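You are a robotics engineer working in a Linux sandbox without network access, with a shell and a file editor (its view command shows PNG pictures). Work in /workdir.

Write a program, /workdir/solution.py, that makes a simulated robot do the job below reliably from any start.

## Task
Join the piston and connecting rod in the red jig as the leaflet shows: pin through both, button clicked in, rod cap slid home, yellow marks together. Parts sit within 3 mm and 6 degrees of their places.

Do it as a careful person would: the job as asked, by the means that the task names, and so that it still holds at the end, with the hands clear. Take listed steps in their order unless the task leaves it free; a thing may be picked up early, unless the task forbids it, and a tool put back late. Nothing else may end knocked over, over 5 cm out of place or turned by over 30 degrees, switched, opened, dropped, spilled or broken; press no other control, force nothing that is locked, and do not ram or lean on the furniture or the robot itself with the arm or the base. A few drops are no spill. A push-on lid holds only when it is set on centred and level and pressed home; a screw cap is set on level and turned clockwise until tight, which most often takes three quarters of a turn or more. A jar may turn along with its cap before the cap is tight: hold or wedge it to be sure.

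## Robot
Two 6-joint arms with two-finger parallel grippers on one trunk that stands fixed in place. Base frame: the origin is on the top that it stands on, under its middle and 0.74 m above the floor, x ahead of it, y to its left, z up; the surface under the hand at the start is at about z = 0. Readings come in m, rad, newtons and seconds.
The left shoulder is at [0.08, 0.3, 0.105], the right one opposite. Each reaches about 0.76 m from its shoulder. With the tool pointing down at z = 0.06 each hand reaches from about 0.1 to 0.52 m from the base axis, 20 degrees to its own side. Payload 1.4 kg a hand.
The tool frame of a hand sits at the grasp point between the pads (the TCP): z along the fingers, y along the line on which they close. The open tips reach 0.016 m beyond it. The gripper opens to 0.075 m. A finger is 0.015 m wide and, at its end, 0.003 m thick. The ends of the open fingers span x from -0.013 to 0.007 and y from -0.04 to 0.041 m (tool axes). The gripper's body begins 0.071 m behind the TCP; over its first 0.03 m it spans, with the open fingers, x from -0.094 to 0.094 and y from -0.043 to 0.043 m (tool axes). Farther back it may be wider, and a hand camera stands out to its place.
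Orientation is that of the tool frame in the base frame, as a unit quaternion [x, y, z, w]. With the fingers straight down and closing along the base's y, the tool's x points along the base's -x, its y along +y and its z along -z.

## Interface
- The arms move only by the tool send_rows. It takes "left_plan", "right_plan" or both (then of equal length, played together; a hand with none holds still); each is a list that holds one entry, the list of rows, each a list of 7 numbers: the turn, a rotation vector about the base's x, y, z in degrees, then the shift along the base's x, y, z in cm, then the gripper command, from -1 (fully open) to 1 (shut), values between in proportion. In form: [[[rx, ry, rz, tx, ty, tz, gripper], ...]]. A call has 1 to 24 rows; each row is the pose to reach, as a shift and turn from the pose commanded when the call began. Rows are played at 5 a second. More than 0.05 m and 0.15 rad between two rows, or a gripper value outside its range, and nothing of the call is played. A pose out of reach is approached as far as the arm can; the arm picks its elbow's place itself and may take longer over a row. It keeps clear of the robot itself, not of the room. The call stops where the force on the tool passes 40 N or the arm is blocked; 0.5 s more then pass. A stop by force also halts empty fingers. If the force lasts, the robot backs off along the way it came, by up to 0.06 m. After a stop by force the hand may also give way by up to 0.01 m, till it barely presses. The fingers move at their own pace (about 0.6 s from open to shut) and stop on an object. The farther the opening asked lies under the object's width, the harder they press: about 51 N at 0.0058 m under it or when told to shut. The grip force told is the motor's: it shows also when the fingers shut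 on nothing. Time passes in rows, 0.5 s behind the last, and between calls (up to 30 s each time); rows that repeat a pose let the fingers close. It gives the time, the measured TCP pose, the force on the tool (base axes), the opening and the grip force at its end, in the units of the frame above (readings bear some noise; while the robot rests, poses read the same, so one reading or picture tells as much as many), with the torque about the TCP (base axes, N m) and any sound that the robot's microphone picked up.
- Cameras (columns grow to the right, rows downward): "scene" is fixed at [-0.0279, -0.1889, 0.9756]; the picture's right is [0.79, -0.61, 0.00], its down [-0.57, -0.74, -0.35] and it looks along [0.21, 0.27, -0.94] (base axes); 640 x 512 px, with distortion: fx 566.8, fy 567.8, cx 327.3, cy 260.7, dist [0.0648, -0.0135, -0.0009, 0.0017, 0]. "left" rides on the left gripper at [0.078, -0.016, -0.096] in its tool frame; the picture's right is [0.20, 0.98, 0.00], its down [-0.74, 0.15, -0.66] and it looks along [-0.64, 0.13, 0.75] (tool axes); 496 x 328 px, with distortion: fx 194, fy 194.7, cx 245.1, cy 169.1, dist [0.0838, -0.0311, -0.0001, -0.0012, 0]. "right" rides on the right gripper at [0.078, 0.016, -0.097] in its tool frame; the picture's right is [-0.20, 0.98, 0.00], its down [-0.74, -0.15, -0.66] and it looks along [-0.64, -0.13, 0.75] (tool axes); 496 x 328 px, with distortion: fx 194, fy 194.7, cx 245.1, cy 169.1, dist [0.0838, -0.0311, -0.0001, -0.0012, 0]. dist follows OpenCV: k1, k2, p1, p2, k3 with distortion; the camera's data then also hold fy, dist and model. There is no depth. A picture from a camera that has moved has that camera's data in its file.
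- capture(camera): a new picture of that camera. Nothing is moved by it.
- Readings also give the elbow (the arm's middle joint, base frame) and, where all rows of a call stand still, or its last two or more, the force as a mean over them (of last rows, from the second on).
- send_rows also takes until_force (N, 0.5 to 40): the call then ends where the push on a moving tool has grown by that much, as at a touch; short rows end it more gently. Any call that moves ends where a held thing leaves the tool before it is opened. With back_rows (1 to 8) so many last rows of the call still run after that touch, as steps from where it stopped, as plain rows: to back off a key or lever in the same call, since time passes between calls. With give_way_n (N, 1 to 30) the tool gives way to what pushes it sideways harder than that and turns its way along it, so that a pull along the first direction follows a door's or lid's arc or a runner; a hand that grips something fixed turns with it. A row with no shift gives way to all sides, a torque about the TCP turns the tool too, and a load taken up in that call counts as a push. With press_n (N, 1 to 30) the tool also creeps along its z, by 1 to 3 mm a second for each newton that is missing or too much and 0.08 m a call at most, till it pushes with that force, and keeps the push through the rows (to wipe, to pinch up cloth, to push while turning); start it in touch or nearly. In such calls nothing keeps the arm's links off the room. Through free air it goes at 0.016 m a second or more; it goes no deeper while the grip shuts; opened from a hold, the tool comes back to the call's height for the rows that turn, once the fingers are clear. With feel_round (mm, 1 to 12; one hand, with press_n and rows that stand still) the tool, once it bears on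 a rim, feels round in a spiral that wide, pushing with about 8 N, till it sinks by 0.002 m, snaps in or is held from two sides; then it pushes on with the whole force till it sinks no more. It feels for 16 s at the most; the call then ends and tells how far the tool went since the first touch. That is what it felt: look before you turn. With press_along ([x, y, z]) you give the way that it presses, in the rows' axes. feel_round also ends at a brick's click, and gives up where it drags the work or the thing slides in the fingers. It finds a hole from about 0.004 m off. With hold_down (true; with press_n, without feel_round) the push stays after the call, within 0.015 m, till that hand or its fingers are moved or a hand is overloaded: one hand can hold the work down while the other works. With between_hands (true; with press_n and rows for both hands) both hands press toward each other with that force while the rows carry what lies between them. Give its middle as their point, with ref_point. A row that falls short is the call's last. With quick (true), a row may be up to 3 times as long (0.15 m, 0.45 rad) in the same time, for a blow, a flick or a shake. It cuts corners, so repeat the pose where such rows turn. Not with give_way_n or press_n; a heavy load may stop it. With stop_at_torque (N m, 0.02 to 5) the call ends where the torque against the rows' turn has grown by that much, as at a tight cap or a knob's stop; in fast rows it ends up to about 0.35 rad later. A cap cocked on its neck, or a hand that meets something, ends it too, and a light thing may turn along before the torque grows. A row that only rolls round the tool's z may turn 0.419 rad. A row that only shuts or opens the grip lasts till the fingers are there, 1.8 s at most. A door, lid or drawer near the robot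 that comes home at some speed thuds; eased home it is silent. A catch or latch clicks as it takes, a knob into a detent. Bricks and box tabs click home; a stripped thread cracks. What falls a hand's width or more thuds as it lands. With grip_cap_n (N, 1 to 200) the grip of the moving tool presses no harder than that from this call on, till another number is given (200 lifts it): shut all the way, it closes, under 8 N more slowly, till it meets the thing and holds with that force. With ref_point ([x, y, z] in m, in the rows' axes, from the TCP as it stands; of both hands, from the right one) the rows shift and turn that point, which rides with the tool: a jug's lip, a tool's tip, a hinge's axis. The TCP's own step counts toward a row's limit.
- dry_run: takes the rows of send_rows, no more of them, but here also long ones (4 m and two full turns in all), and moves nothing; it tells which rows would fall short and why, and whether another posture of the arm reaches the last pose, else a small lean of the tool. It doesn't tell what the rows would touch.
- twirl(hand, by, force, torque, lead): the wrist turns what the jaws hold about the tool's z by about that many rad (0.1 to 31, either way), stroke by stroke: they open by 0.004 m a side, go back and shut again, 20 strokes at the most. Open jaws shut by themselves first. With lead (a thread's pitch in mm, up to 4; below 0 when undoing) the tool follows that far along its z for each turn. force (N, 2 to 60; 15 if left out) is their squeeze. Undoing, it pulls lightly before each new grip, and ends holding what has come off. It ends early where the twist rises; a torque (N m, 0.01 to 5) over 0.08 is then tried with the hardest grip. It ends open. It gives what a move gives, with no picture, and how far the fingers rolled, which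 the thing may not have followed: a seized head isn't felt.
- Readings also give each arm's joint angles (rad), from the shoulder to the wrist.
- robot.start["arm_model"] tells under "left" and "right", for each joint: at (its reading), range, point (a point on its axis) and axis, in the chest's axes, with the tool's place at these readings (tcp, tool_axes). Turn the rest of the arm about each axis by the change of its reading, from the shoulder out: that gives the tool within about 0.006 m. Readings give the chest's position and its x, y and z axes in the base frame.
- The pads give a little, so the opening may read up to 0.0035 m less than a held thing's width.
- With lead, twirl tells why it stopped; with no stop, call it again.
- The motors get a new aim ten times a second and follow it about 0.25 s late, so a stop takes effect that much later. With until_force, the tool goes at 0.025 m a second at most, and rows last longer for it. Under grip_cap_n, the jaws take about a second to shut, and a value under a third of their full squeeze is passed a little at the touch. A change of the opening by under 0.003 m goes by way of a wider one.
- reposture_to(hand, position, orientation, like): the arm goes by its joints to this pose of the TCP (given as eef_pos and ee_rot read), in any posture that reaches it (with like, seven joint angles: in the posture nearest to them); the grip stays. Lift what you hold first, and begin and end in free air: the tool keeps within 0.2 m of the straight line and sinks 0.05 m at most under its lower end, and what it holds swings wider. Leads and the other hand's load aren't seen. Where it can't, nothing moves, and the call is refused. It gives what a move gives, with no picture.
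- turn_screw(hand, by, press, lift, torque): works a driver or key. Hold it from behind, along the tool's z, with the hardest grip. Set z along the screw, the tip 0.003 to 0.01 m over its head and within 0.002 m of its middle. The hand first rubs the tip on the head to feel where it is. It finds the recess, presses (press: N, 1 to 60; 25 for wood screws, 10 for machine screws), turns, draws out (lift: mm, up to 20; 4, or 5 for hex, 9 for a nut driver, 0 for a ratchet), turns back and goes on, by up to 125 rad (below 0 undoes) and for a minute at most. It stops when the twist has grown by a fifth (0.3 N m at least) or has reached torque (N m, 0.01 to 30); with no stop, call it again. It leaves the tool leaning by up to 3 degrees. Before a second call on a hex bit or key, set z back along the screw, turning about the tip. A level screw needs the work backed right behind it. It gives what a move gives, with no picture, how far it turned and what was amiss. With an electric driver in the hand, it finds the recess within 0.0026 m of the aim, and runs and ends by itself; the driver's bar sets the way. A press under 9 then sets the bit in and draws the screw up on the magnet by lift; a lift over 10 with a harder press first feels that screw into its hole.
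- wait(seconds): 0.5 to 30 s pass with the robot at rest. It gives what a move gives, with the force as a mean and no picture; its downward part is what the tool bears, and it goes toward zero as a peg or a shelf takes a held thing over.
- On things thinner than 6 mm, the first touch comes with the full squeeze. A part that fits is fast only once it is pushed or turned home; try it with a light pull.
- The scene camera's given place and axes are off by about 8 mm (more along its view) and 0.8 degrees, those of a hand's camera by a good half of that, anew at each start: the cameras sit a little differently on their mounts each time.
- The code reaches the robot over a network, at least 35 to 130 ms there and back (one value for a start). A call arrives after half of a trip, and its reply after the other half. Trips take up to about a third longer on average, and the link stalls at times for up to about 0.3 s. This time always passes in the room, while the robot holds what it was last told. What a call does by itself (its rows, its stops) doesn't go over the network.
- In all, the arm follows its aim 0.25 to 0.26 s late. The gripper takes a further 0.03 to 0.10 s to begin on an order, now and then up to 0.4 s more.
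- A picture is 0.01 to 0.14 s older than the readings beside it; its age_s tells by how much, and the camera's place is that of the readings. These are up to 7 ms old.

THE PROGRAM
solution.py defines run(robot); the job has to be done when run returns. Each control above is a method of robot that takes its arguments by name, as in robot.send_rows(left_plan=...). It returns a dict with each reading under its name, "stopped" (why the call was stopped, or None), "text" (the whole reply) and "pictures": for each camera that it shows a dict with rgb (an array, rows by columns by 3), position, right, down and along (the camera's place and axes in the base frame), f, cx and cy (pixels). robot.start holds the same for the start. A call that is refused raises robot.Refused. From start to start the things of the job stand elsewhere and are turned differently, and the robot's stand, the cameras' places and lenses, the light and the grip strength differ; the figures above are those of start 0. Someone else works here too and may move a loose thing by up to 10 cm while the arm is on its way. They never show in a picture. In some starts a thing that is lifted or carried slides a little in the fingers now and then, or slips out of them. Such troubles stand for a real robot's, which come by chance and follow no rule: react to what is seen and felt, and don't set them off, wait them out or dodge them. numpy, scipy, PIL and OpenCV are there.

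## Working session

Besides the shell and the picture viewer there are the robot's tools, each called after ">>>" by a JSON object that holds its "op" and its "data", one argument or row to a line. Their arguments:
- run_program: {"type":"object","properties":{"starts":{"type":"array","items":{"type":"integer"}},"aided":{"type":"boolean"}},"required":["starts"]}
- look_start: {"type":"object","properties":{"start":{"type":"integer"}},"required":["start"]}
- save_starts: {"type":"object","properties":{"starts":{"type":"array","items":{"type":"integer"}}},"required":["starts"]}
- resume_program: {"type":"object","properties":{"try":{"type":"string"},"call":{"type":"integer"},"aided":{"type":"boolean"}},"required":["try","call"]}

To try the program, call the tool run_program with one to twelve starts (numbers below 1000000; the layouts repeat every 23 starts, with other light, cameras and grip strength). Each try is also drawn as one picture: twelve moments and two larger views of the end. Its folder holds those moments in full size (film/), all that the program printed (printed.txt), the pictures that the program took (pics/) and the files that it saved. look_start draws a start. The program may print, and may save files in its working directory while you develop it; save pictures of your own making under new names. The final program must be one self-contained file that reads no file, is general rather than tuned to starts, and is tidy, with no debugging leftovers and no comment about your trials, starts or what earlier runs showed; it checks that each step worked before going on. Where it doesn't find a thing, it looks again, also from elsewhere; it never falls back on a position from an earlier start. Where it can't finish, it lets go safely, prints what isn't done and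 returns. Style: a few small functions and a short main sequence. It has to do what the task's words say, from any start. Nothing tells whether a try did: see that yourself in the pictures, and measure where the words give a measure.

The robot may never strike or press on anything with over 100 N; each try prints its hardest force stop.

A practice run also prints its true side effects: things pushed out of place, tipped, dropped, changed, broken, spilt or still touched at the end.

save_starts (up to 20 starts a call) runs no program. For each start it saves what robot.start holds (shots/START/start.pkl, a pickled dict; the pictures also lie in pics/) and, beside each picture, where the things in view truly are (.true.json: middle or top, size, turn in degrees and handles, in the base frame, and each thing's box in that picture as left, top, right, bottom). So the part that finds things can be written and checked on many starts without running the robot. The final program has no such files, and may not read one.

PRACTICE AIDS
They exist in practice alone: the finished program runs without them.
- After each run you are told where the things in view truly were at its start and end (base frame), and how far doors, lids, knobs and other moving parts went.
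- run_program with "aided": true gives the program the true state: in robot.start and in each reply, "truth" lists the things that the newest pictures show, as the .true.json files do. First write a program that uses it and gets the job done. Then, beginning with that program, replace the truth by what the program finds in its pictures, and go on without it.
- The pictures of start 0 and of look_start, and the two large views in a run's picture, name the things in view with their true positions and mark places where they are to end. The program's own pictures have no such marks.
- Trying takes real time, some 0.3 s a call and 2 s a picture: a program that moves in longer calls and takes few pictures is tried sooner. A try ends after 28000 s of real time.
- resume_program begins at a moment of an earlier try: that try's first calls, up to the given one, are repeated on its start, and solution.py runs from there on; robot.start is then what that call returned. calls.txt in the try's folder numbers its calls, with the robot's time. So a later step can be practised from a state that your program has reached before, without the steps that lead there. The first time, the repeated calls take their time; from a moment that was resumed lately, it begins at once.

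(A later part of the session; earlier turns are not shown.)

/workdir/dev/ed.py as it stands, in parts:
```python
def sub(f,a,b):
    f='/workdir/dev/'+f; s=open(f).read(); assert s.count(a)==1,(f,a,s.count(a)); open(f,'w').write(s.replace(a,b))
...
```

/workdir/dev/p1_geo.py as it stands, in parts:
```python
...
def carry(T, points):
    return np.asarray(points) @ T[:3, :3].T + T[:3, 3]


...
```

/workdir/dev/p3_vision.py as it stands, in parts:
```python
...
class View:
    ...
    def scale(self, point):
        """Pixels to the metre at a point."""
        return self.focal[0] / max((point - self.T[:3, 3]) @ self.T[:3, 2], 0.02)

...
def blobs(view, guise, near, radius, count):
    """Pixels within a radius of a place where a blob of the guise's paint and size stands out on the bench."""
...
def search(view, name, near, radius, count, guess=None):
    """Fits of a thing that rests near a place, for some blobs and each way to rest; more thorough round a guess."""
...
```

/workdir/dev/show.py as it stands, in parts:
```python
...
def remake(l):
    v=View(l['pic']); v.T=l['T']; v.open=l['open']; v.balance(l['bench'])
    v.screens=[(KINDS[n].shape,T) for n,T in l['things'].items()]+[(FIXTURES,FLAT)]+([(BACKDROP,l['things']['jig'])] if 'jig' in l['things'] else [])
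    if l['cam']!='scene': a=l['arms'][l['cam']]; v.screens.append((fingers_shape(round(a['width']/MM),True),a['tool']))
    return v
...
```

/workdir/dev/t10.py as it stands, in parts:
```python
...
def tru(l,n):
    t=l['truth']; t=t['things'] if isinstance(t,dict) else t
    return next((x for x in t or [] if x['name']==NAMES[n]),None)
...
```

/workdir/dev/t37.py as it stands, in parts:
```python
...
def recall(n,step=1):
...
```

```bash
cd /workdir/dev; cat t37.py; echo ------; cat t21.py; echo ------; cat t42.py; echo -----; cat rec.py; echo ----; cat drops.py; cat r; cat lib.py
```

```text
"t37 step parts : recall of the global search on parts that rest on the bench"
from t10 import *
f='/workdir/dev/views.pkl'
if not os.path.exists(f):
    V=[]
    for g in sorted(glob.glob('/workdir/runs/0[12][0-9]_start*/rec.pkl')):
        run=g.split('/')[-2]
        if int(run[:3])<18: continue
        L=[l for l in rec(run)['looks'] if 'jig' in l['things'] and l['call']<60]
        V+=[(run,{a:b for a,b in l.items() if a not in('mean','fits')}) for l in L[1::3]+[l for l in L if l['cam']=='scene'][-1:]]
    pickle.dump(V,open(f,'wb'))
V=pickle.load(open(f,'rb'))
def recall(n,step=1):
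    k=KINDS[n]; A=[];F=[]; t0=time.time()
    for run,l in V[::step]:
        v=remake(l); v.screens=[s for s in v.screens if s[0] is not k.shape]; t=tru(l,n); best=0; other=0
        for f in search(v,n,blobs(v,k,carry(l['things']['jig'],[.07,0,0]),.6,4)):
            free=np.mean(np.min([s_.distance(carry(inv(B_),carry(f.T,k.shape.at[::5]))) for s_,B_ in v.screens],axis=0)<-2*MM)<.12
            if not free: continue
            if t and np.linalg.norm(carry(f.T,k.shape.middle)-t['centre'])<.03: best=max(best,f.merit)
            else: other=max(other,f.merit)
        F.append(other)
        if t and v.shows(np.array([t['centre']])+[0,0,.01])[0] and v.scale(np.array(t['centre']))>450: A.append((best,best>other,run,l['call']))
    print(n,'true',len(A),np.percentile([a[0] for a in A],[10,25,50,75]).round(2),'first',round(np.mean([a[1] for a in A]),2),'false',np.percentile(F,[50,90,97,100]).round(2),f'{(time.time()-t0)/len(F):.1f}s',flush=True)
    return A
if __name__=='__main__':
    for n in sys.argv[2:]: recall(n,int(sys.argv[1]))
------
"planner on the true layouts"
import lib
from t10 import *
def layout(s):
    st=pickle.load(open(f'/workdir/shots/{s}/start.pkl','rb'))
    class Rb: start=st; Refused=ValueError
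    cell=Cell(Rb()); f='/workdir/dev/jigs/%d.npy'%s
    if not os.path.exists(f):
        J=None
        for g in sorted(glob.glob(f'/workdir/runs/*_start{s}/cp_*.pkl')):
            d=pickle.load(open(g,'rb'))
            if 'jig' in d['known']: J=d['belief'].mean['jig']
        if J is None:
            for g in sorted(glob.glob(f'/workdir/runs/01[5-9]_start{s}/rec.pkl')):
                L=pickle.load(open(g,'rb'))['looks']
                if L and 'jig' in L[-1]['things']: J=L[-1]['things']['jig']
        if J is None:
            v=View(st['pictures']['scene'])
            for n,sd in (('left',1),('right',-1)): v.cover(arm_balls(sd,np.array(st[n+'_joint angles'])[JOINTS],hand_balls(sd,.075)))
            v.screens=[(FIXTURES,FLAT)]; v.balance(np.median(v.bench_colours(),axis=0))
            for r in search(v,'jig',blobs(v,KINDS['jig'],.28*X,.36,3))[:1]:
                J=max((Fit(v,KINDS['jig'].shape,T,spread((10,10,.1),(.1,.1,2)),T) for T in [r.T@pose((x,0,0)) for x in np.linspace(-.05,.05,15)]),key=lambda f:f.merit).T
        np.save(f,J if J is not None else np.zeros((4,4)))
    J=np.load(f)
    if not J.any(): return None
    J=pose((*J[:2,3],0),np.arctan2(J[1,0],J[0,0])*Z); t=truths(s)
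    def put(n,T): cell.belief.put(n,T,spread(1,1)); cell.known.append(n)
    put('jig',J)
    for n,(p,_,_) in FURNITURE.items(): put(n,J@pose(np.array(p)*MM))
    if 'leaflet' in t: x=t['leaflet']; L=pose((*x['centre'][:2],0),x['yaw']*DEG*Z)@pose((0,-.05,0)); cell.belief.mean['leaflet']=L
    for n in PARTS:
        x=t.get(NAMES[n])
        if not x: print(s,'no',n); continue
        A=spin(Z,x['yaw']+90*(n=='pin'))@spin(X if n=='piston' and x['centre'][2]>.03 else Y,x['tilt']*(x['tilt']>6)); T=resting(KINDS[n].shape,[A])[0]
        put(n,moved(T,(x['centre']-carry(T,KINDS[n].shape.middle))*(1,1,0)))
    cell.choose_rests(); return cell
if __name__=='__main__':
  for s in map(int,sys.argv[1:]):
    cell=layout(s)
    if not cell: print(s,'no jig'); continue
    J=cell.where('jig'); o=f'{s}: '
    for n,g,fin in (('piston',(-28,0,50.5),(-31,0,50.5)),('rod',(20,0,50.3),(-31,0,50.3)),('pin',(-31,0,80.5),None),('button',(-31,0,84),(-31,0,81)),('cap',(159,0,50.3),(111,0,50.3))):
        if n not in cell.known: continue
        t0=time.time(); o+=f' | {n[:3]} '
        try:
            for k in range(5):
                a,b,done=plan(cell,n,J@pose(np.array(g)*MM)); le=lambda h:angle((h.pose@h.grip)[:3,2],-Z)
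                o+=f"{a.arm.name[0].upper()}{le(a):.0f}/{le(b):.0f}"+(f"o{(min(a.opening,b.opening)-a.width)*1000:.0f}" if min(a.opening,b.opening)-a.width<.015 else '')+' '
                if done: break
                T=b.pose
                if n=='button':
                    tl=angle(T[:3,2],Z); T=T@spin(Y,-20 if 10<tl<30 else -15 if tl>100 else 0)
                cell.belief.mean[n]=T
        except Setback as e: o+='FAIL '
        o+=f'({time.time()-t0:.0f}s)'
        if fin: cell.belief.mean[n]=J@pose(np.array(fin)*MM)
        else: cell.forget(n)
    print(o,flush=True)
------
"t42 run call name : why no grasp; top view"
from rec import *
def load_cell(run,call=None):
    cps=sorted(glob.glob(f'/workdir/runs/{run}/cp_*.pkl'),key=lambda f:int(f.split('_')[-1][:-4])); f=cps[-1] if call is None else f'/workdir/runs/{run}/cp_{call}.pkl'
    class Rb: Refused=ValueError; log=[0]
    return restore(Rb(),f)
def top(cell,S=700):
    im=np.full((int(.8*S),int(1.3*S),3),235,np.uint8); px=lambda p:np.c_[(.65-p[:,1])*S,(.7-p[:,0])*S].astype(np.int32)
    for sh,T in cell.bodies():
        if sh is BACKDROP or sh is FIXTURES:
            g=box(np.arange(-.1,.7,.008),np.arange(-.65,.65,.008),[.004]); P=g[sh.distance(carry(inv(T),g))<0]
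        else: P=carry(T,sh.at); P=P[P[:,2]<.3]
        for p in px(P): cv2.circle(im,p.tolist(),1,(0,0,0),-1)
    for y in(-.3,.3):
        for r in(.1,.2,.3,.4,.5): cv2.circle(im,px(np.array([[.06,y]]))[0].tolist(),int(r*S),(150,150,250),1)
    return im
if __name__=='__main__':
    ims=[]
    for a in sys.argv[1:]:
        run,call,name=a.split(':'); cell=load_cell(run,call or None); T=cell.where(name)
        H=Holds(cell,name,twins(name,T)); c0=H.costs.copy(); H.check(range(len(H.poses)))
        print(a,T[:3,3].round(3),'x',T[:3,0].round(2),'z',T[:3,2].round(2),'free',np.isfinite(c0).sum(),np.sort(c0.ravel())[:3],'crowded',np.isfinite(H.costs).sum(),np.sort(H.costs.ravel())[:3])
        for k in np.flatnonzero(np.isfinite(c0[0]))[:14]:
            h=H.hold(0,k); tool=h.pose@h.grip; q=h.arm.readings(np.array([raised(tool,z) for z in (0,.05)]))
            B=arm_balls(h.arm.side,h.arm.true(q),hand_balls(h.arm.side,h.width+.007))
            print('  ',h.arm.name,f'w{h.width*1000:.0f} lean {angle(tool[:3,2],-Z):.0f}',f'{c0[0,k]:.1f} {H.costs[0,k]:.1f}','own',(apart(place_balls(links(h.arm.side,q)[6],BERTH_BALLS),B[:,:8])*1000).round(),{n:round((distance([b],B[:,4:,:3],B[:,4:,3]+.04)-B[:,4:,3]).min()*1000) for n,b in zip(cell.known+['fix','back'],cell.bodies()) if n!=name and (distance([b],B[:,4:,:3],B[:,4:,3]+.04)-B[:,4:,3]).min()<.01})
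        ims.append(top(cell))
    from t10 import sheet
    sheet(ims,2,labels=sys.argv[1:])
-----
"development aids: logs of calls, views and moves"
from lib import *
import lib, traceback, resource
class Recorder:
    def __init__(s,robot): s.robot=robot; s.start=robot.start; s.Refused=robot.Refused; s.log=[('start',{},robot.start)]
    def __getattr__(s,k):
        def call(**kw):
            if len(s.log)>LIMIT: raise RuntimeError('call limit')
            t=time.time(); r=getattr(s.robot,k)(**kw); r['wall']=time.time()-t; s.log.append((k,kw,r)); return r
        return call
LOOKS=[]; MOVES=[]; LIMIT=520
_look=Cell.look
def look(cell,arm=None):
    t=time.process_time(); v=_look(cell,arm); r=cell.robot.log[-1][2]; cam=arm.name if arm else 'scene'
    LOOKS.append(dict(call=len(cell.robot.log)-1,cam=cam,pic=r['pictures'][cam],T=v.T.copy(),open=v.open.copy(),bench=(v.rgb/np.maximum(v.colour,1e-6))[v.colour.min(2)>.1][0],
        things={n:cell.where(n) for n in cell.known},truth=r.get('truth'),fits={n:(f.score,f.shown,f.surprise,f.T) for n,f in v.fits.items()},
        arms={a.name:dict(q=a.q.copy(),aim=a.aim.copy(),heading=a.heading.copy(),width=a.width,tool=a.tool(),held=a.held) for a in cell.arms},mean={k:m.copy() for k,m in cell.belief.mean.items()}))
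    note(f"look {len(LOOKS)-1} {cam} c{len(cell.robot.log)-1} "+' '.join(f'{n[:4]}={f.score:.2f}/{f.shown:.1f}/{f.surprise:.0f}' for n,f in v.fits.items()))
    return v
Cell.look=look
_follow=Arm.follow
def follow(a,path,*k,**kw):
    q0=a.q.copy(); b,fr=a.bias.copy(),a.friction.copy(); r=_follow(a,path,*k,**kw)
    MOVES.append(dict(arm=a.name,q0=q0,goal=np.array(path[-1]),prev=np.array(path[max(-4,-len(path))]),q=a.q.copy(),aim=a.aim.copy(),heading=a.heading.copy(),n=len(path),bias=b,friction=fr,weight=a.weight,args=(k,kw),call=len(a.robot.log)-1))
    return r
Arm.follow=follow
def note(*a):
    with open('notes.txt','a') as f: print(*a,file=f)
lib.note=note
def guarded(job):
    def run(robot):
        robot=Recorder(robot); t0=time.time(); c0=time.process_time()
        try: job(robot)
        except Exception as e: note(traceback.format_exc()); print('EXC',repr(e)[:200])
        note(f'wall {time.time()-t0:.0f} cpu {time.process_time()-c0:.0f} robot',{k:(sum(c[0]==k for c in robot.log),round(sum(c[2].get('wall',0) for c in robot.log if c[0]==k))) for k in {c[0] for c in robot.log}},'MB',resource.getrusage(0).ru_maxrss//1024)
        pickle.dump(dict(looks=LOOKS,moves=MOVES,start=robot.start,calls=[(k,kw,{a:b for a,b in r.items() if a!='pictures'}) for k,kw,r in robot.log]),open('rec.pkl','wb'))
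        LOOKS.clear(); MOVES.clear()
    return run
def things(cell):
    for k,kw,r in cell.robot.log[::-1]:
        if r.get('truth'): t=r['truth']; return t['things'] if isinstance(t,dict) else t
    return []
def state(cell,tag,*more):
    J=cell.where('jig'); o=f'{tag} c{len(cell.robot.log)-1}: '
    for n in PARTS:
        if n in cell.known:
            g=gap(FLAT,inv(J)@cell.where(n))
            if abs(g[1])<.06 and -.08<g[0]<.22: o+=f'{n} {(g[:3]*1000).round(1)} {(g[3:]/DEG).round(1)} '
    note(o,*more)
def checkpoint(cell,tag):
    r=cell.robot; n=len(r.log)-1+getattr(cell,'offset',0)
    d=dict(belief=cell.belief,known=cell.known,seen=cell.seen,bench=cell.bench,arms=[{k:(None if k=='hold' else v) for k,v in a.__dict__.items() if k not in('robot','belief')} for a in cell.arms],call=n,more={k:v for k,v in cell.__dict__.items() if k in('sounds',)})
    pickle.dump(d,open(f'cp_{n}.pkl','wb')); return n
def restore(robot,path):
    d=pickle.load(open(path,'rb')); cell=Cell.__new__(Cell); cell.robot,cell.belief,cell.known,cell.seen,cell.bench,cell.views,cell.offset=robot,d['belief'],d['known'],d['seen'],d['bench'],[],d['call']; cell.__dict__.update(d['more'])
    cell.arms=[Arm.__new__(Arm) for _ in d['arms']]
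    for a,x in zip(cell.arms,d['arms']): a.__dict__.update(x); a.robot,a.belief=robot,cell.belief
    return cell
def now(cell): return len(cell.robot.log)-1
def logged(cls,name):
    f=getattr(cls,name)
    def g(h,*a,**k):
        r=f(h,*a,**k); last=next(c[2] for c in h.cell.robot.log[::-1] if c[0]!='capture')
        o=h.offset() if name!='let_go' else np.zeros(3); e=gap(FLAT,inv(h.cell.where('jig'))@pose(turn=(h.arm.tool()@h.in_hand()@inv(h.target((0,0,0))))[:3,:3])@h.cell.where('jig'))[3:]/DEG*(name!='let_go')
        note(f"  {name}{str(a).replace(' ','').replace('np.float64','')[:44]} c{now(h.cell)} at {o.round(1)} {e.round(1)} F{np.array(last[h.arm.name+'_contact_force'])} w{h.arm.width*1000:.1f}",' '.join(h.cell.sounds)); return r
    setattr(cls,name,g)
for n in('go','line_up','press','let_go','arrive'): logged(Carrier,n)
def wrap(name,before=None,after=None):
    f=getattr(lib,name)
    def g(*a,**k):
        if before: before(*a,**k)
        r=f(*a,**k)
        if after: after(r,*a,**k)
        return r
    g.__name__=name; setattr(lib,name,g)
TN={'piston':'piston','rod':'connecting rod','pin':'gudgeon pin','button':'pin button','cap':'rod cap'}
def true_of(cell,n): return next((t for t in things(cell) if t['name']==TN[n]),None)
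def versus(cell,n,T=None):
    t=true_of(cell,n); T=cell.where(n) if T is None else T; m=carry(T,KINDS[n].shape.middle)
    return f"{n} {m.round(3)} tilt {angle(T[:3,2],Z):.0f}"+(f" | true off {((m-t['centre'])*1000).round()} tilt {t['tilt']}" if t else '')
wrap('take',lambda cell,name,hold:note(f'take {name} {hold.arm.name} lean {angle((hold.pose@hold.grip)[:3,2],-Z):.0f} open {hold.opening*1000:.0f} c{now(cell)}',versus(cell,name)),
     lambda r,cell,name,hold:note(f'  width {hold.arm.width*1000:.1f} in hand',(gap(inv(hold.grip),cell.belief.mean[name])*1000).round(1)))
wrap('confirm',None,lambda r,cell,name,T:note(f'confirm {r} c{now(cell)}',versus(cell,name,None if r else T)))
wrap('relocate',lambda cell,name:note(f'relocate {name} c{now(cell)}'))
wrap('set_down',lambda cell,hold:note(f'set_down lean {angle((hold.pose@hold.grip)[:3,2],-Z):.0f} at {hold.pose[:3,3].round(3)} tilt {angle(hold.pose[:3,2],Z):.0f}'))
def judged(cell):
    t={n:true_of(cell,n) for n in PARTS}
    return ' '.join(f"{n[:3]}{((np.array(x['centre'])-t['piston']['centre'])@cell.where('jig')[:3,:3]*1000).round()}t{x['tilt']}" for n,x in t.items() if x and t['piston'] and n!='piston' and x['centre'][2]>.04)
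wrap('attempt',lambda cell,step:note(f'STEP {step.__name__} call {checkpoint(cell,step.__name__)}'),lambda r,cell,step:'jig' in cell.known and state(cell,'after',judged(cell)))
def _print(*a):
    note('PRINT',*a)
    if 'done' not in a[0] or 'NOT' in a[0]: print(*a)
lib.print=_print
----
"practice only: lets parts fall on the way, to try the recovery"
from rec import *
import rec
rec.LIMIT=1000
DONE=set(); RNG=np.random.default_rng(int(os.getcwd().split('start')[-1])+int(os.getcwd().split('/')[-1][:3]))
WHICH=dict(piston=.7,rod=1,pin=.6,button=.6,cap=1); WATCH=[]
_sweep=Arm.sweep
def sweep(a,postures):
    if not a.held or a.held in DONE: return _sweep(a,postures)
    DONE.add(a.held)
    if RNG.random()>WHICH[a.held]: return _sweep(a,postures)
    path=[a.q]
    for q in postures: path+=list(path[-1]+(q-path[-1])*eased(3+int(np.abs(q-path[-1]).max()/.085)))
    a.follow(path[1:max(3,int(RNG.uniform(.15,1)*len(path)))])
    note(f'DROP {a.held} from {(a.tool()@a.belief.mean[a.held])[:3,3].round(3)} jig frame {(inv(a.belief.mean["jig"])@a.tool()@a.belief.mean[a.held])[:3,3].round(3)} c{len(a.robot.log)-1}'); WATCH[:]=[a.held]
    a.opening=a.hold.width+.006; a.send([a.aim]*5); a.opening=0; a.send([a.aim]*5)
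    raise Setback('let fall for practice')
Arm.sweep=sweep
_l=Cell.look
def look2(cell,arm=None):
    v=_l(cell,arm)
    t=WATCH and true_of(cell,WATCH[0])
    if t: note(f"LANDED {WATCH.pop()} {t['centre']} jig frame {carry(inv(cell.where('jig')),t['centre']).round(3)} tilt {t['tilt']} yaw {t['yaw']}")
    return v
Cell.look=look2
#!/bin/bash
cd /workdir/dev; OMP_NUM_THREADS=1 PYTHONPATH=/workdir/dev:$PYTHONPATH python "$@"
import glob,pickle,json,time,sys,os
for _f in sorted(glob.glob('/workdir/dev/p[0-9]*.py')): exec(compile(open(_f).read(),_f,'exec'))
np.set_printoptions(precision=3,suppress=True,linewidth=170)
```

```bash
cd /workdir/dev; cat p4_kin.py; cat ed.py; cat sum.sh; cat seg.sh; cat t23.py; df -h /workdir | tail -1; free -m
```

```text
# ---------------------------------------------------------------- the arms' build

JOINTS = [0, 1, 3, 4, 5, 6]
LEAST = np.array([-2.583, -1.536, 0.45, -1.536, 0.035, -2.059])
MOST = np.array([3.019, 2.059, 3.054, 1.536, 3.107, 2.059])
UPPER, FORE, FORE_LIFT, KNUCKLE = 0.264, 0.245, 0.060, 0.0741
TOOL = pose((0.166, 0, -0.044), [(0, 0, 1), (0, 1, 0), (-1, 0, 0)])


def links(side, q):
    """Poses of the six links and the tool for joint angles q; side is 1 for the left arm, -1 for the right."""
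    q = np.moveaxis(q, -1, 0)
    steps = (turns(2, -side * q[0], (0.06, 0.3 * side, 0.105)), turns(1, q[1], (0.02, 0, 0)),
             turns(1, q[2] - np.pi / 2, (0, 0, UPPER)), turns(1, q[3], (FORE, 0, FORE_LIFT)),
             turns(2, side * (q[4] - np.pi / 2), (KNUCKLE, 0, 0)), turns(0, -side * q[5]), TOOL)
    return list(itertools.accumulate(steps, np.matmul))


def jacobian(side, q):
    frames = links(side, q)
    axes = np.array([sign * T[:3, k] for T, k, sign in zip(frames, (2, 1, 1, 1, 2, 0), (-side, 1, 1, 1, side, -side))])
    return np.vstack([np.cross(axes, [frames[6][:3, 3] - T[:3, 3] for T in frames[:6]]).T, axes.T])


def joints_for(side, tools):
    """Joint angles for a stack of tool poses; NaN where the arm is too short."""
    wrist = tools @ inv(TOOL)
    x, y, z = np.moveaxis(wrist[..., :3, 3] - (0.06, 0.3 * side, 0.105), -1, 0)
    bearing = np.arctan2(y, x)
    R = turns(2, -bearing) @ wrist
    pitch = np.pi / 2 - np.arctan2(R[..., 0, 0], -R[..., 2, 0])
    out, up = np.hypot(x, y) - 0.02 - KNUCKLE * np.cos(pitch), z + KNUCKLE * np.sin(pitch)
    far, fore = np.hypot(out, up), np.hypot(FORE, FORE_LIFT)
    with np.errstate(invalid="ignore"):
        shoulder = np.arctan2(out, up) - np.arccos((UPPER ** 2 + far ** 2 - fore ** 2) / (2 * UPPER * far))
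        elbow = np.arccos((far ** 2 - UPPER ** 2 - fore ** 2) / (2 * UPPER * fore)) + np.arctan2(FORE_LIFT, FORE)
    return np.stack([-side * bearing, shoulder, elbow, pitch - shoulder - elbow + np.pi / 2,
                     np.pi / 2 + side * np.arcsin(R[..., 1, 0].clip(-1, 1)),
                     side * np.arctan2(R[..., 1, 2], R[..., 1, 1])], axis=-1)


def beads(start, end, count):
    """A row of balls, each x, y, z and radius, from mm."""
    return np.linspace(start, end, count) * MM


LINK_BALLS = [beads((0, 0, -70, 45), (10, 0, 0, 48), 3),
              np.vstack([beads((0, 0, 40, 42), (0, 0, 190, 36), 5), beads((0, 0, 225, 48), (0, 0, 264, 50), 2)]),
              np.vstack([beads((25, 0, 30, 48), (60, 0, 60, 42), 2), beads((100, 0, 60, 32), (215, 0, 60, 32), 4)]),
              np.vstack([beads((0, 0, 0, 42), (40, 0, 45, 36), 2), beads((74, 0, 50, 38), (74, 0, 15, 38), 2)]),
              beads((0, 0, 0, 40), (60, 0, 0, 36), 3)]


def finger_balls():
    rows = [beads((-48, 9, -44, 9), (-64, 10, -52, 9), 2), beads((-80, 12, -61, 11), (0, 15, -58, 14), 5)]
    for z in (15.7, 10, 4, -3, -11, -21, -33, -45):
        low, high, thick = finger_section(z)
        r = thick / 2
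        rows.append(beads((low + r, r, min(z, 16 - r), r), (high - r, r, min(z, 16 - r), r), 3 + (z < 12)))
    return np.vstack(rows)


FINGER_BALLS = finger_balls()

# The roots of the open fingers and the camera, with the berth that the robot keeps between them and itself.
BERTH_BALLS = np.vstack([*(beads((-80, y, -61, 22), (0, y, -58, 25), 5) for y in (-51, 51)),
                         beads((85, -17, -104, 25), (85, 17, -104, 25), 2)])


def hand_balls(side, width):
    """The fingers, the gripper's body and the camera on its stalk, in the tool frame."""
    finger = FINGER_BALLS + (0, width / 2, 0, 0)
    body = [beads((-78, y, -86, 19), (-8, y, -86, 19), 4) for y in (-28, 0, 28)]
    camera = beads((-5, -3 * side, -118, 12), (60, -13 * side, -110, 12), 4), beads(*[(85, -17 * side, -104, 21)] * 2, 1)
    return np.vstack([finger, finger * (1, -1, 1, 1), *body, *camera])


def part_balls(name):
    points = KINDS[name].shape.at
    return np.pad(points[::len(points) // 50], ((0, 0), (0, 1)), constant_values=2 * MM)


def place_balls(T, balls):
    """Balls that ride on a stack of poses."""
    centres = balls[:, :3] @ np.swapaxes(T[..., :3, :3], -1, -2) + T[..., None, :3, 3]
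    return np.concatenate([centres, np.broadcast_to(balls[:, 3:], centres.shape[:-1] + (1,))], axis=-1)


def arm_balls(side, q, in_hand):
    frames = links(side, q)
    return np.concatenate([*map(place_balls, frames, LINK_BALLS), place_balls(frames[6], in_hand)], axis=-2)
def sub(f,a,b):
    f='/workdir/dev/'+f; s=open(f).read(); assert s.count(a)==1,(f,a,s.count(a)); open(f,'w').write(s.replace(a,b))
def cut(f,a,b,new):
    "replaces from a up to (not including) b; b None = end"
    f='/workdir/dev/'+f; s=open(f).read(); assert s.count(a)==1,(f,a,s.count(a)); i=s.index(a); j=len(s) if b is None else s.index(b,i+1); open(f,'w').write(s[:i]+new+s[j:])
#!/bin/bash
for d in /workdir/runs/$1_start*; do echo -n "$(basename $d) $(tail -1 $d/notes.txt | cut -d' ' -f1-4) MB$(tail -1 $d/notes.txt | awk '{print $NF}'): "; grep -E "^STEP|^PRINT" $d/notes.txt | grep -v ": done" | sed 's/STEP //; s/ call /@/; s/PRINT Setback: /!/; s/the \(left\|right\) arm was held up: //' | cut -c1-40 | tr '\n' ';'; echo; done
#!/bin/bash
# seg.sh run from to : notes between two STEP call numbers
awk -v a=$2 -v b=$3 '/^STEP/{n=$NF} n>=a && n<b' /workdir/runs/$1/notes.txt | sed -E 's/ (crad|sock|leaf|fing)=[^ ]*//g; s/  +/ /g; s/\[ /[/g; s/ \]/]/g; s/^look [0-9]+ /look /' | cut -c1-${4:-170}
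"t23 run thing scale half calls... : crops round a thing, looks chosen by call number"
from t10 import *
R=rec(sys.argv[1]); n=sys.argv[2]; sc=float(sys.argv[3]); half=int(sys.argv[4]); ims=[]; lab=[]
for a in sys.argv[5:]:
    plain=a.endswith('p'); c=int(a.rstrip('p')); l=min(R['looks'],key=lambda l:abs(l['call']-c)); v=remake(l)
    T=l['things'].get(n); p=carry(T,KINDS[n].shape.middle) if T is not None else np.array(tru(l,n)['centre'])
    ims.append(draw(v,[] if plain else [s for s in v.screens if s[0] not in (FIXTURES,BACKDROP)],sc,(p,half))); lab.append(f"c{l['call']}")
sheet(ims,max(1,int(1990//ims[0].shape[1])),labels=lab)
/dev/vda        252G  7.9G   74G  10% /
               total        used        free      shared  buff/cache   available
Mem:            3984         356        3538          13         324        3628
Swap:              0           0           0
```

```bash
cd /workdir/dev; python - <<'E'
from ed import *
sub('t37.py',"search(v,n,blobs(v,k,carry(l['things']['jig'],[.07,0,0]),.6,4))","search(v,n,carry(l['things']['jig'],[.07,0,0]),.6,4)")
sub('t21.py',"search(v,'jig',blobs(v,KINDS['jig'],.28*X,.36,3))","search(v,'jig',.28*X,.36,3)")
E
(timeout 550 ./r t37.py 4 cap > /tmp/a.txt 2>&1 &) ; timeout 550 ./r t37.py 4 pin button rod piston; sleep 5; cat /tmp/a.txt; cat t10.py | head -40
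```

```text
pin true 13 [0. 0. 0. 0.] first 0.23 false [0.32 0.5  0.57 0.57] 0.8s
button true 19 [0.48 0.64 0.7  0.76] first 0.95 false [0.19 0.3  0.37 0.47] 0.8s
rod true 23 [0.   0.21 0.58 0.69] first 0.83 false [0.1  0.2  0.21 0.22] 1.8s
piston true 22 [0.23 0.28 0.43 0.47] first 0.91 false [0.18 0.23 0.3  0.32] 4.7s
cap true 14 [0.56 0.58 0.67 0.72] first 1.0 false [0.33 0.45 0.49 0.51] 6.7s
from show import *
NAMES={'piston':'piston','rod':'connecting rod','pin':'gudgeon pin','button':'pin button','cap':'rod cap'}
def tru(l,n):
    t=l['truth']; t=t['things'] if isinstance(t,dict) else t
    return next((x for x in t or [] if x['name']==NAMES[n]),None)
if __name__=='__main__':
  for run in sys.argv[1:]:
    R=rec(run)
    E=np.array([(m['goal']-m['q'])*m['heading'] for m in R['moves']])*1000; print('short mrad',E.mean(0),E.std(0)); print(R['moves'][-1]['friction']*1000,R['moves'][-1]['bias']*1000)
    print({k:(v*1000).round() for k,v in R['looks'][-1]['mean'].items() if k in('left','right')})
    J=R['looks'][-1]['things']; print({n:(carry(inv(J['jig']),T[:3,3])*1000).round() for n,T in J.items()},J['jig'][:3,3])
    for i,l in enumerate(R['looks']):
        if 'jig' not in l['things']: continue
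        v=remake(l); out=f"{i:2d} {l['cam'][0]} "; t0=time.time()
        for n in PARTS:
            F=search(v,n,carry(l['things']['jig'],[.07,0,0]),.55); t=tru(l,n)
            out+=f'| {n[:3]}'+('* ' if t else '  ')
            for f in F[:2]:
                e=np.linalg.norm(carry(f.T,KINDS[n].shape.middle)-t['centre'])*1000 if t else 999
                if f.merit>.28 or e<15: out+=f"{f.merit:.2f}/{f.shown:.1f}"+(f"e{e:.0f} " if e<40 else 'X ')
        print(out,f'{time.time()-t0:.0f}s')
```

```bash
cd /workdir/dev; ls ../old ../old/dev_c8a | head -40; diff ../old/dev_c8a/p3_vision.py p3_vision.py; diff ../old/dev_c8a/p2_models.py p2_models.py; diff ../old/dev_c8a/p8_find.py p8_find.py
```

```text
../old:
dev_c5
dev_c6
dev_c7a
dev_c7b
dev_c8a

../old/dev_c8a:
__pycache__
arm0.py
bench.pkl
build.sh
cal.py
crop.py
ds.py
ed.py
jig.pkl
jigs
kin.py
lib.py
m3.py
m4.py
m_fin.py
m_jig.py
m_parts.py
m_parts2.py
mont.py
p1_geo.py
p2_models.py
p3_vision.py
p4_kin.py
p5_belief.py
p6_arm.py
p7_cell.py
p8_find.py
p9_plan.py
p9y_hand.py
p9z_job.py
pis.pkl
plot.py
174a175,184
> def marked(view, shape, T):
>     """1 unless the side that is seen of a shape at pose T lacks the yellow mark, or has one that it should not."""
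>     sight = unit(carry(inv(T), view.T[:3, 3]) - shape.middle)
>     if not shape.badge or abs(sight[2]) < 0.25:
>         return 1.0
>     points = carry(T, (box((-2, 2), (-2, 2), [0]) + shape.badge) * MM * np.sign((1, sight[2], sight[2])))
>     yellow = sample(view.paints[BRASS], view.project(points)[None]).mean() > 0.2
>     return 0.7 if view.shows(points, shape).all() and yellow != (sight[2] > 0) else 1.0
> 
> 
221,222c231,232
< def blobs(view, kind, near, radius, count):
<     """Pixels within a radius of a place where a blob of the kind's paint and size stands out on the bench."""
---
> def blobs(view, guise, near, radius, count):
>     """Pixels within a radius of a place where a blob of the guise's paint and size stands out on the bench."""
224c234
<     points = view.surface(grid, kind.spot(kind.ways[0][0])[2])
---
>     points = view.surface(grid, guise.spot(guise.ways[0].rests[0])[2])
230c240
<     bare[inside] = view.shows(view.ground(grid[inside], 0), kind.shape)
---
>     bare[inside] = view.shows(view.ground(grid[inside], 0), guise.shape)
232,233c242,243
<     size = max(1.2, 0.3 * kind.size * view.focal[0] / np.median(far[inside]))
<     paint = view.paints[kind.paint] * view.open * (0.35 + 0.65 * bare)
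---
>     size = max(1.2, 0.3 * guise.size * view.focal[0] / np.median(far[inside]))
>     paint = view.paints[guise.paint] * view.open * (0.35 + 0.65 * bare)
238c248
<     return grid[inside][order[view.shows(points[inside][order], kind.shape)][:count]]
---
>     return list(grid[inside][order[view.shows(points[inside][order], guise.shape)][:count]])
246,247c256,257
< def seeds(view, kind, pixel, rests):
<     """Resting poses that put a kind's blob on a pixel, each with its merit, the best first."""
---
> def seeds(view, guise, pixel, rests):
>     """Resting poses that put a guise's blob on a pixel, the best first."""
250c260
<         spot = kind.spot(rest)
---
>         spot = guise.spot(rest)
252c262
<         line = Outline(view, kind.shape, T, 100)
---
>         line = Outline(view, guise.shape, T, 100)
254,256c264,265
<             shifts = box(*[np.linspace(-1, 1, 9) * (0.35 * kind.size + 2 * MM)] * 2, [0])
<             span = np.clip(0.07 * kind.size * view.scale(T[:3, 3]), 1.5, 6)
<             merits = line.rate(view, view.project(carry(T, line.local) + shifts[:, None]), span)
---
>             shifts = box(*[np.linspace(-1, 1, 9) * (0.35 * guise.size + 2 * MM)] * 2, [0])
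>             merits = line.rate(view, view.project(carry(T, line.local) + shifts[:, None]), guise_span(view, guise, T))
261,273c270,292
< def search(view, name, pixels, thorough=False):
<     """Fits of a thing that rests on the bench with its blob at some pixels, one for each way to rest; the best first."""
<     kind, fits = KINDS[name], []
<     for pixel, (way, rests) in itertools.product(pixels, enumerate(kind.ways)):
<         found = []
<         for T in seeds(view, kind, pixel, rests)[:5 if thorough or len(kind.ways) == 1 else 3]:
<             doubt = resting_doubt(name, T) + swing(view.T[:3, 3], T, 1.5, 0.4)
<             span = np.clip(0.07 * kind.size * view.scale(T[:3, 3]), 1.5, 6)
<             found.append(Fit(view, kind.shape, T, doubt, T, (2 * span + 2, span + 2, 3, 2, 1.5)))
<             found += [locate(view, kind.shape, T, doubt, 2)] if thorough else []
<         for fit in sorted(found, key=merit_of)[-1:]:
<             fit.way, fit.merit = way, fit.merit * kind.allowances[way]
<             fits.append(fit)
---
> def guise_span(view, guise, T):
>     return np.clip(0.07 * guise.size * view.scale(T[:3, 3]), 1.5, 6)
> 
> 
> def best_rest(view, name, guise, way, pixel, thorough):
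>     """The best fit of a thing that rests in a given way with its blob at a pixel, if there is any."""
>     fits = []
>     for T in seeds(view, guise, pixel, way.rests)[:5 if thorough or len(guise.ways) == 1 else 3]:
>         doubt, span = resting_doubt(name, T) + swing(view.T[:3, 3], T, 1.5, 0.4), guise_span(view, guise, T)
>         fits.append(Fit(view, guise.shape, T, doubt, T, (2 * span + 2, span + 2, 3, 2, 1.5)))
>         fits += [locate(view, guise.shape, T, doubt, 2)] if thorough else []
>     for fit in sorted(fits, key=merit_of)[-1:]:
>         fit.way, fit.merit = way, fit.merit * way.allowance * marked(view, guise.shape, fit.T)
>         yield fit
> 
> 
> def search(view, name, near, radius, count, guess=None):
>     """Fits of a thing that rests near a place, for some blobs and each way to rest; more thorough round a guess."""
>     fits = []
>     for guise in KINDS[name].guises:
>         pixels = blobs(view, guise, near, radius, count) + ([] if guess is None else [view.project(guise.spot(guess))])
>         for pixel, way in itertools.product(pixels, guise.ways):
>             fits += best_rest(view, name, guise, way, pixel, guess is not None)
9,10c9,13
< def yellow_mark(xs):
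<     return level(rectangle(xs, (-36.5, -26.1)), 10), Z, BRASS
---
> ROD_MARK, CAP_MARK = (132.25, -31.3, 10), (7.25, -31.3, 10)
> 
> 
> def yellow_mark(middle):
>     return level(rectangle((-5.2, 5.2), (-5.2, 5.2)), 0) + middle, Z, BRASS
66c69
<                  [(level(arc(9.9), 10), Z, PLAIN), yellow_mark((127.1, 137.4))], coat=(METAL, 0.6))
---
>                  [(level(arc(9.9), 10), Z, PLAIN), yellow_mark(ROD_MARK)], coat=(METAL, 0.6), badge=ROD_MARK)
73,75c76,81
<     return Shape(painted(PLAIN, *ring(21.05, 27, -90, 90, (-9.9, 9.9), 10), *ring(27, 30.8, -54, 54, (-7, 7), 6),
<                          *mirrored(box((0, 20.5), (21.1, 38), (-9.9, 9.9)))),
<                  holes + [yellow_mark((2, 12.5))], step=1.5, coat=(METAL, 0.6))
---
>     cap = Shape(painted(PLAIN, *ring(21.05, 27, -90, 90, (-9.9, 9.9), 10), *ring(27, 30.8, -54, 54, (-7, 7), 6),
>                         *mirrored(box((0, 20.5), (21.1, 38), (-9.9, 9.9)))),
>                 holes + [yellow_mark(CAP_MARK)], step=1.5, coat=(METAL, 0.6), badge=CAP_MARK)
>     unlined = np.linalg.norm(cap.skin[:, :2], axis=1) > 21.5 * MM
>     cap.skin, cap.skin_normal = cap.skin[unlined], cap.skin_normal[unlined]
>     return cap
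116c122,123
<     return Shape(painted(PLAIN, box((-1500, 1500), (395, 600), (0, 900)), box((-1500, 1500), (300, 400), (0, 90))), step=2000)
---
>     return Shape(painted(PLAIN, box((-1500, 1500), (405, 600), (0, 900)),
>                          box((-1500, -325), (320, 410), (0, 90)), box((455, 1500), (310, 410), (0, 60))), step=2000)
128,129c135,136
< class Kind:
<     """A shape, a blob of paint to spot it by (place and size, mm) and the ways in which it rests on the bench.
---
> class Guise:
>     """A blob of paint to spot a shape by (place and size, mm), and the ways of resting on the bench that show it.
131c138
<     A way lists attitudes, turns about the vertical and an allowance for the faint edges that it shows.
---
>     A way lists attitudes, turns about the vertical and a factor for how well a picture may be expected to suit it.
134,137c141,143
<     def __init__(self, shape, paint, heart, size, ways, sure=0.45, blur=0.3):
<         self.shape, self.paint, self.size, self.sure, self.blur = shape, paint, size * MM, sure, blur
<         self.ways = [resting(shape, attitudes, yaws) for attitudes, yaws, _ in ways]
<         self.allowances, self.heart = [1 + way[2] for way in ways], np.array(heart) * MM
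---
>     def __init__(self, shape, paint, heart, size, *ways):
>         self.shape, self.paint, self.heart, self.size = shape, paint, np.array(heart) * MM, size * MM
>         self.ways = [Way(resting(shape, attitudes, yaws), allowance) for attitudes, yaws, allowance in ways]
143a150,157
> class Kind:
>     """A shape, the score of a sure fit, how far a fit may be trusted (mm), and its guises."""
> 
>     def __init__(self, shape, sure, blur, *guises):
>         self.shape, self.sure, self.blur, self.guises = shape, sure, blur, [Guise(shape, *guise) for guise in guises]
> 
> 
> Way = collections.namedtuple("Way", "rests allowance")
146,159c160,175
<     "jig": Kind(jig_shape(), RED, (95, 0, 40), 90, [([FLAT], range(-170, -9, 4), 0)], 0.4),
<     "cradle": Kind(cradle_shape(), BLUE, (0, 0, 0), 60, [], 0.25, 1.5),
<     "sockets": Kind(sockets_shape(), BLUE, (0, 0, 0), 40, [], 0.25, 1.0),
<     "leaflet": Kind(leaflet_shape(), PALE, (0, 0, 0), 0, [], 0.4, 3.0),
<     "piston": Kind(piston_shape(), METAL, (-5, 0, 8), 60,
<                    [([spin(X, -25), FLAT, spin(X, 25), spin(Y, 11)], around(20), 0),
<                     ([spin(X, roll) for roll in (-105, -65, 65, 105, 140, 180, 220)], around(24), 0),
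<                     ([spin(Y, 90)], around(30), 0), ([spin(Y, -90)], around(20), 0)], 0.37),
<     "rod": Kind(rod_shape(), BRASS, (132, -31, 10), 10, [([FLAT], around(5), 0)], 0.43),
<     "pin": Kind(pin_shape(), METAL, (0, 0, 0), 19, [([FLAT], [0], 0), ([spin(Y, 90)], range(0, 180, 15), 0)]),
<     "button": Kind(button_shape(), BRASS, (0, 0, 2), 20,
<                    [([FLAT], [0], 0), ([spin(Y, 180)], [0], 0.36), ([spin(Y, 90)], around(30), 0.2),
<                     ([spin(Y, 62)], around(30), 0.05)]),
<     "cap": Kind(cap_shape(), BRASS, (7, -31, 10), 10, [([FLAT], around(10), 0)]),
---
>     "jig": Kind(jig_shape(), 0.4, 0.3, (RED, (95, 0, 40), 90, ([FLAT], range(-170, -9, 4), 1))),
>     "cradle": Kind(cradle_shape(), 0.25, 1.5),
>     "sockets": Kind(sockets_shape(), 0.25, 1.0),
>     "leaflet": Kind(leaflet_shape(), 0.4, 3.0),
>     "piston": Kind(piston_shape(), 0.37, 0.3,
>                    (METAL, (-5, 0, 8), 60, ([spin(X, -25), FLAT, spin(X, 25), spin(Y, 11)], around(20), 1),
>                     ([spin(X, roll) for roll in (-105, -65, 65, 105, 140, 180, 220)], around(24), 1),
>                     ([spin(Y, 90)], around(30), 1), ([spin(Y, -90)], around(20), 1))),
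>     "rod": Kind(rod_shape(), 0.43, 0.3, (BRASS, ROD_MARK, 10, ([FLAT], around(5), 1))),
>     "pin": Kind(pin_shape(), 0.45, 0.3, (METAL, (0, 0, 0), 19, ([FLAT], [0], 1), ([spin(Y, 90)], range(0, 180, 15), 1))),
>     "button": Kind(button_shape(), 0.45, 0.3,
>                    (BRASS, (0, 0, 2), 20, ([FLAT], [0], 1), ([spin(Y, 180)], [0], 1.36),
>                     ([spin(Y, 90)], around(30), 1.2), ([spin(Y, 62)], around(30), 1.05))),
>     "cap": Kind(cap_shape(), 0.45, 0.3, (BRASS, CAP_MARK, 10, ([FLAT], around(10), 1)),
>                 (METAL, (14, 0, 0), 42, *(([spin(axis, turn)], range(first, first + 180, 15), 0.88) for first in (0, 180)
>                                           for axis, turn in ((X, 180), (X, 90), (X, -90), (Y, 90), (Y, -90))))),
26c26
<         for rough in search(view, "jig", blobs(view, KINDS["jig"], 0.28 * X, 0.36, 3))[:2]:
---
>         for rough in search(view, "jig", 0.28 * X, 0.36, 3)[:2]:
64c64
<             view.finds[name] = search(view, name, blobs(view, kind, carry(cell.where("jig"), (0.07, 0, 0)), 0.6, 4))
---
>             view.finds[name] = search(view, name, carry(cell.where("jig"), (0.07, 0, 0)), 0.6, 4)
86c86
<         return fit.merit * kind.allowances[rival.way]
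---
>         return fit.merit * rival.way.allowance * marked(view, kind.shape, fit.T)
93,94c93,94
<         pixels = [view.project(kind.spot(T)), *blobs(view, kind, carry(T, kind.shape.middle), 0.05 + kind.shape.radius, 2)]
<         rivals = rivals[:3] + [fit for fit in search(view, name, pixels, True) if stands_free(cell, name, fit.T)][:5]
---
>         fits = search(view, name, carry(T, kind.shape.middle), 0.05 + kind.shape.radius, 2, T)
>         rivals = rivals[:3] + [fit for fit in fits if stands_free(cell, name, fit.T)][:5]
103c103
<         lead = min([(merits[0] - row).sum() for row, rival in zip(merits, rivals) if rival.way != rivals[0].way], default=1)
---
>         lead = min([(merits[0] - row).sum() for row, rival in zip(merits, rivals) if rival.way is not rivals[0].way], default=1)
112c112
<     grid = carry(cell.where("jig"), box(np.arange(-0.45, 0.6, 0.03), np.arange(-0.3, 0.23, 0.03), [0.012]))
---
>     grid = carry(cell.where("jig"), box(np.arange(-0.45, 0.6, 0.03), np.arange(-0.3, 0.37, 0.03), [0.012]))
```

```bash
cd /workdir/dev; cat > t44.py <<'E'
"pin recall: new code against old"
from t37 import *
A=recall('pin',2)
for a in A:
    l=next(l for r,l in V if r==a[2] and l['call']==a[3]); t=tru(l,'pin'); v=remake(l)
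    print(round(a[0],2),a[2],a[3],l['cam'],t['centre'],t['tilt'],round(v.scale(np.array(t['centre']))),sorted(l['things']))
E
timeout 550 ./r t44.py | cut -c1-190; cat ../old/dev_c8a/lib.py; cat show.py
```

```text
pin true 28 [0.   0.   0.35 0.64] first 0.54 false [0.28 0.45 0.55 0.57] 0.5s
0.68 018_start0 37 right [0.293, -0.118, 0.024] 0 1277 ['cap', 'cradle', 'jig', 'leaflet', 'piston', 'rod', 'sockets']
0 018_start11 19 scene [0.345, -0.258, 0.024] 0 485 ['cradle', 'jig', 'leaflet', 'sockets']
0.73 018_start12 16 right [0.304, -0.181, 0.024] 0 752 ['cradle', 'jig', 'leaflet', 'sockets']
0.79 018_start12 46 right [0.304, -0.181, 0.024] 0 1163 ['button', 'cap', 'cradle', 'jig', 'leaflet', 'piston', 'rod', 'sockets']
0.71 018_start12 20 scene [0.304, -0.181, 0.024] 0 651 ['cradle', 'jig', 'leaflet', 'sockets']
0.51 018_start14 47 right [0.361, -0.081, 0.024] 0 1154 ['button', 'cap', 'cradle', 'jig', 'leaflet', 'piston', 'rod', 'sockets']
0 018_start14 23 scene [0.361, -0.081, 0.024] 0 530 ['cradle', 'jig', 'leaflet', 'sockets']
0.77 018_start3 42 right [0.305, -0.389, 0.024] 0 1178 ['button', 'cap', 'cradle', 'jig', 'leaflet', 'piston', 'rod', 'sockets']
0 018_start3 19 scene [0.305, -0.389, 0.024] 0 511 ['cradle', 'jig', 'leaflet', 'sockets']
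0.52 018_start6 50 right [0.377, -0.376, 0.024] 0 1162 ['button', 'cap', 'cradle', 'jig', 'leaflet', 'piston', 'rod', 'sockets']
0 018_start6 22 scene [0.377, -0.376, 0.024] 0 475 ['cradle', 'jig', 'leaflet', 'sockets']
0 019_start1 19 right [0.337, 0.027, 0.009] 90 658 ['cradle', 'jig', 'leaflet', 'sockets']
0.34 019_start1 48 right [0.337, 0.027, 0.009] 90 1146 ['button', 'cap', 'cradle', 'jig', 'leaflet', 'piston', 'rod', 'sockets']
0.56 019_start13 45 right [0.195, -0.482, 0.009] 90 1134 ['button', 'cap', 'cradle', 'jig', 'leaflet', 'piston', 'rod', 'sockets']
0 019_start13 22 scene [0.195, -0.482, 0.009] 90 454 ['cradle', 'jig', 'leaflet', 'sockets']
0 019_start2 21 scene [0.322, -0.369, 0.024] 0 551 ['cradle', 'jig', 'leaflet', 'sockets']
0.75 019_start20 43 right [0.514, -0.575, 0.024] 0 1168 ['button', 'cap', 'cradle', 'jig', 'leaflet', 'piston', 'rod', 'sockets']
0 019_start20 20 scene [0.514, -0.575, 0.024] 0 483 ['cradle', 'jig', 'leaflet', 'sockets']
0.75 019_start21 49 left [0.155, -0.015, 0.024] 0 1172 ['button', 'cap', 'cradle', 'jig', 'leaflet', 'piston', 'rod', 'sockets']
0.61 019_start4 52 right [0.157, -0.182, 0.024] 0 1131 ['button', 'cap', 'cradle', 'jig', 'leaflet', 'piston', 'rod', 'sockets']
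0 020_start1 11 left [0.337, 0.027, 0.009] 90 716 ['cradle', 'jig', 'leaflet', 'sockets']
0 020_start1 26 right [0.337, 0.027, 0.009] 90 836 ['cradle', 'jig', 'leaflet', 'sockets']
0.48 020_start10 8 left [0.339, 0.035, 0.009] 90 715 ['cradle', 'jig', 'leaflet', 'sockets']
0 020_start10 25 right [0.339, 0.035, 0.009] 90 622 ['cradle', 'jig', 'leaflet', 'sockets']
0.63 020_start4 53 right [0.157, -0.182, 0.024] 0 1124 ['button', 'cap', 'cradle', 'jig', 'leaflet', 'piston', 'rod', 'sockets']
0 020_start9 9 left [0.409, -0.291, 0.009] 90 640 ['cradle', 'jig', 'leaflet', 'sockets']
0 020_start9 38 right [0.409, -0.291, 0.009] 90 936 ['cap', 'cradle', 'jig', 'leaflet', 'piston', 'rod', 'sockets']
0.36 020_start9 54 right [0.409, -0.291, 0.009] 90 1084 ['button', 'cap', 'cradle', 'jig', 'leaflet', 'piston', 'rod', 'sockets']
import glob,pickle,json,time,sys,os
for _f in sorted(glob.glob('/workdir/dev/p[0-9]*.py')): exec(compile(open(_f).read(),_f,'exec'))
np.set_printoptions(precision=3,suppress=True,linewidth=170)
"show.py run [look indices] : pictures with the believed things drawn in"
from cal import *
def rec(run): return pickle.load(open(f'/workdir/runs/{run}/rec.pkl','rb'))
def remake(l):
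    v=View(l['pic']); v.T=l['T']; v.open=l['open']; v.balance(l['bench'])
    v.screens=[(KINDS[n].shape,T) for n,T in l['things'].items()]+[(FIXTURES,FLAT)]+([(BACKDROP,l['things']['jig'])] if 'jig' in l['things'] else [])
    if l['cam']!='scene': a=l['arms'][l['cam']]; v.screens.append((fingers_shape(round(a['width']/MM),True),a['tool']))
    return v
if __name__=='__main__':
    R=rec(sys.argv[1]); sc=float(sys.argv[2]); ids=[int(a) for a in sys.argv[3:]] or range(len(R['looks'])); ims=[]
    for i in ids:
        l=R['looks'][i]; v=remake(l); it=[s for s in v.screens if s[0] not in (FIXTURES,BACKDROP)]
        if l['cam']=='scene': ims.append(cv2.resize(draw(v,it,sc,None,False),None,fx=.62,fy=.62,interpolation=cv2.INTER_AREA) if len(ids)>2 else draw(v,it,sc,None,False))
        else:
            im=draw(v,it,sc); ims.append(im[int(90*sc):] if sc<3 else im[int(100*sc):,int(130*sc):int(370*sc)])
    sheet(ims,int(1990//ims[-1].shape[1]),labels=list(ids))
```

```bash
cd /workdir/old/dev_c8a; sed -i "s#/workdir/dev/p\[#/workdir/old/dev_c8a/p[#" lib.py; grep -n "sys.path" cal.py show.py t10.py t37.py; OMP_NUM_THREADS=1 timeout 500 python t37.py 2 pin; OMP_NUM_THREADS=1 timeout 500 python t37.py 4 cap
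```

```text
pin true 28 [0.   0.   0.35 0.64] first 0.54 false [0.28 0.45 0.55 0.57] 0.7s
cap true 14 [0.55 0.59 0.67 0.71] first 1.0 false [0.29 0.37 0.42 0.45] 1.3s
```

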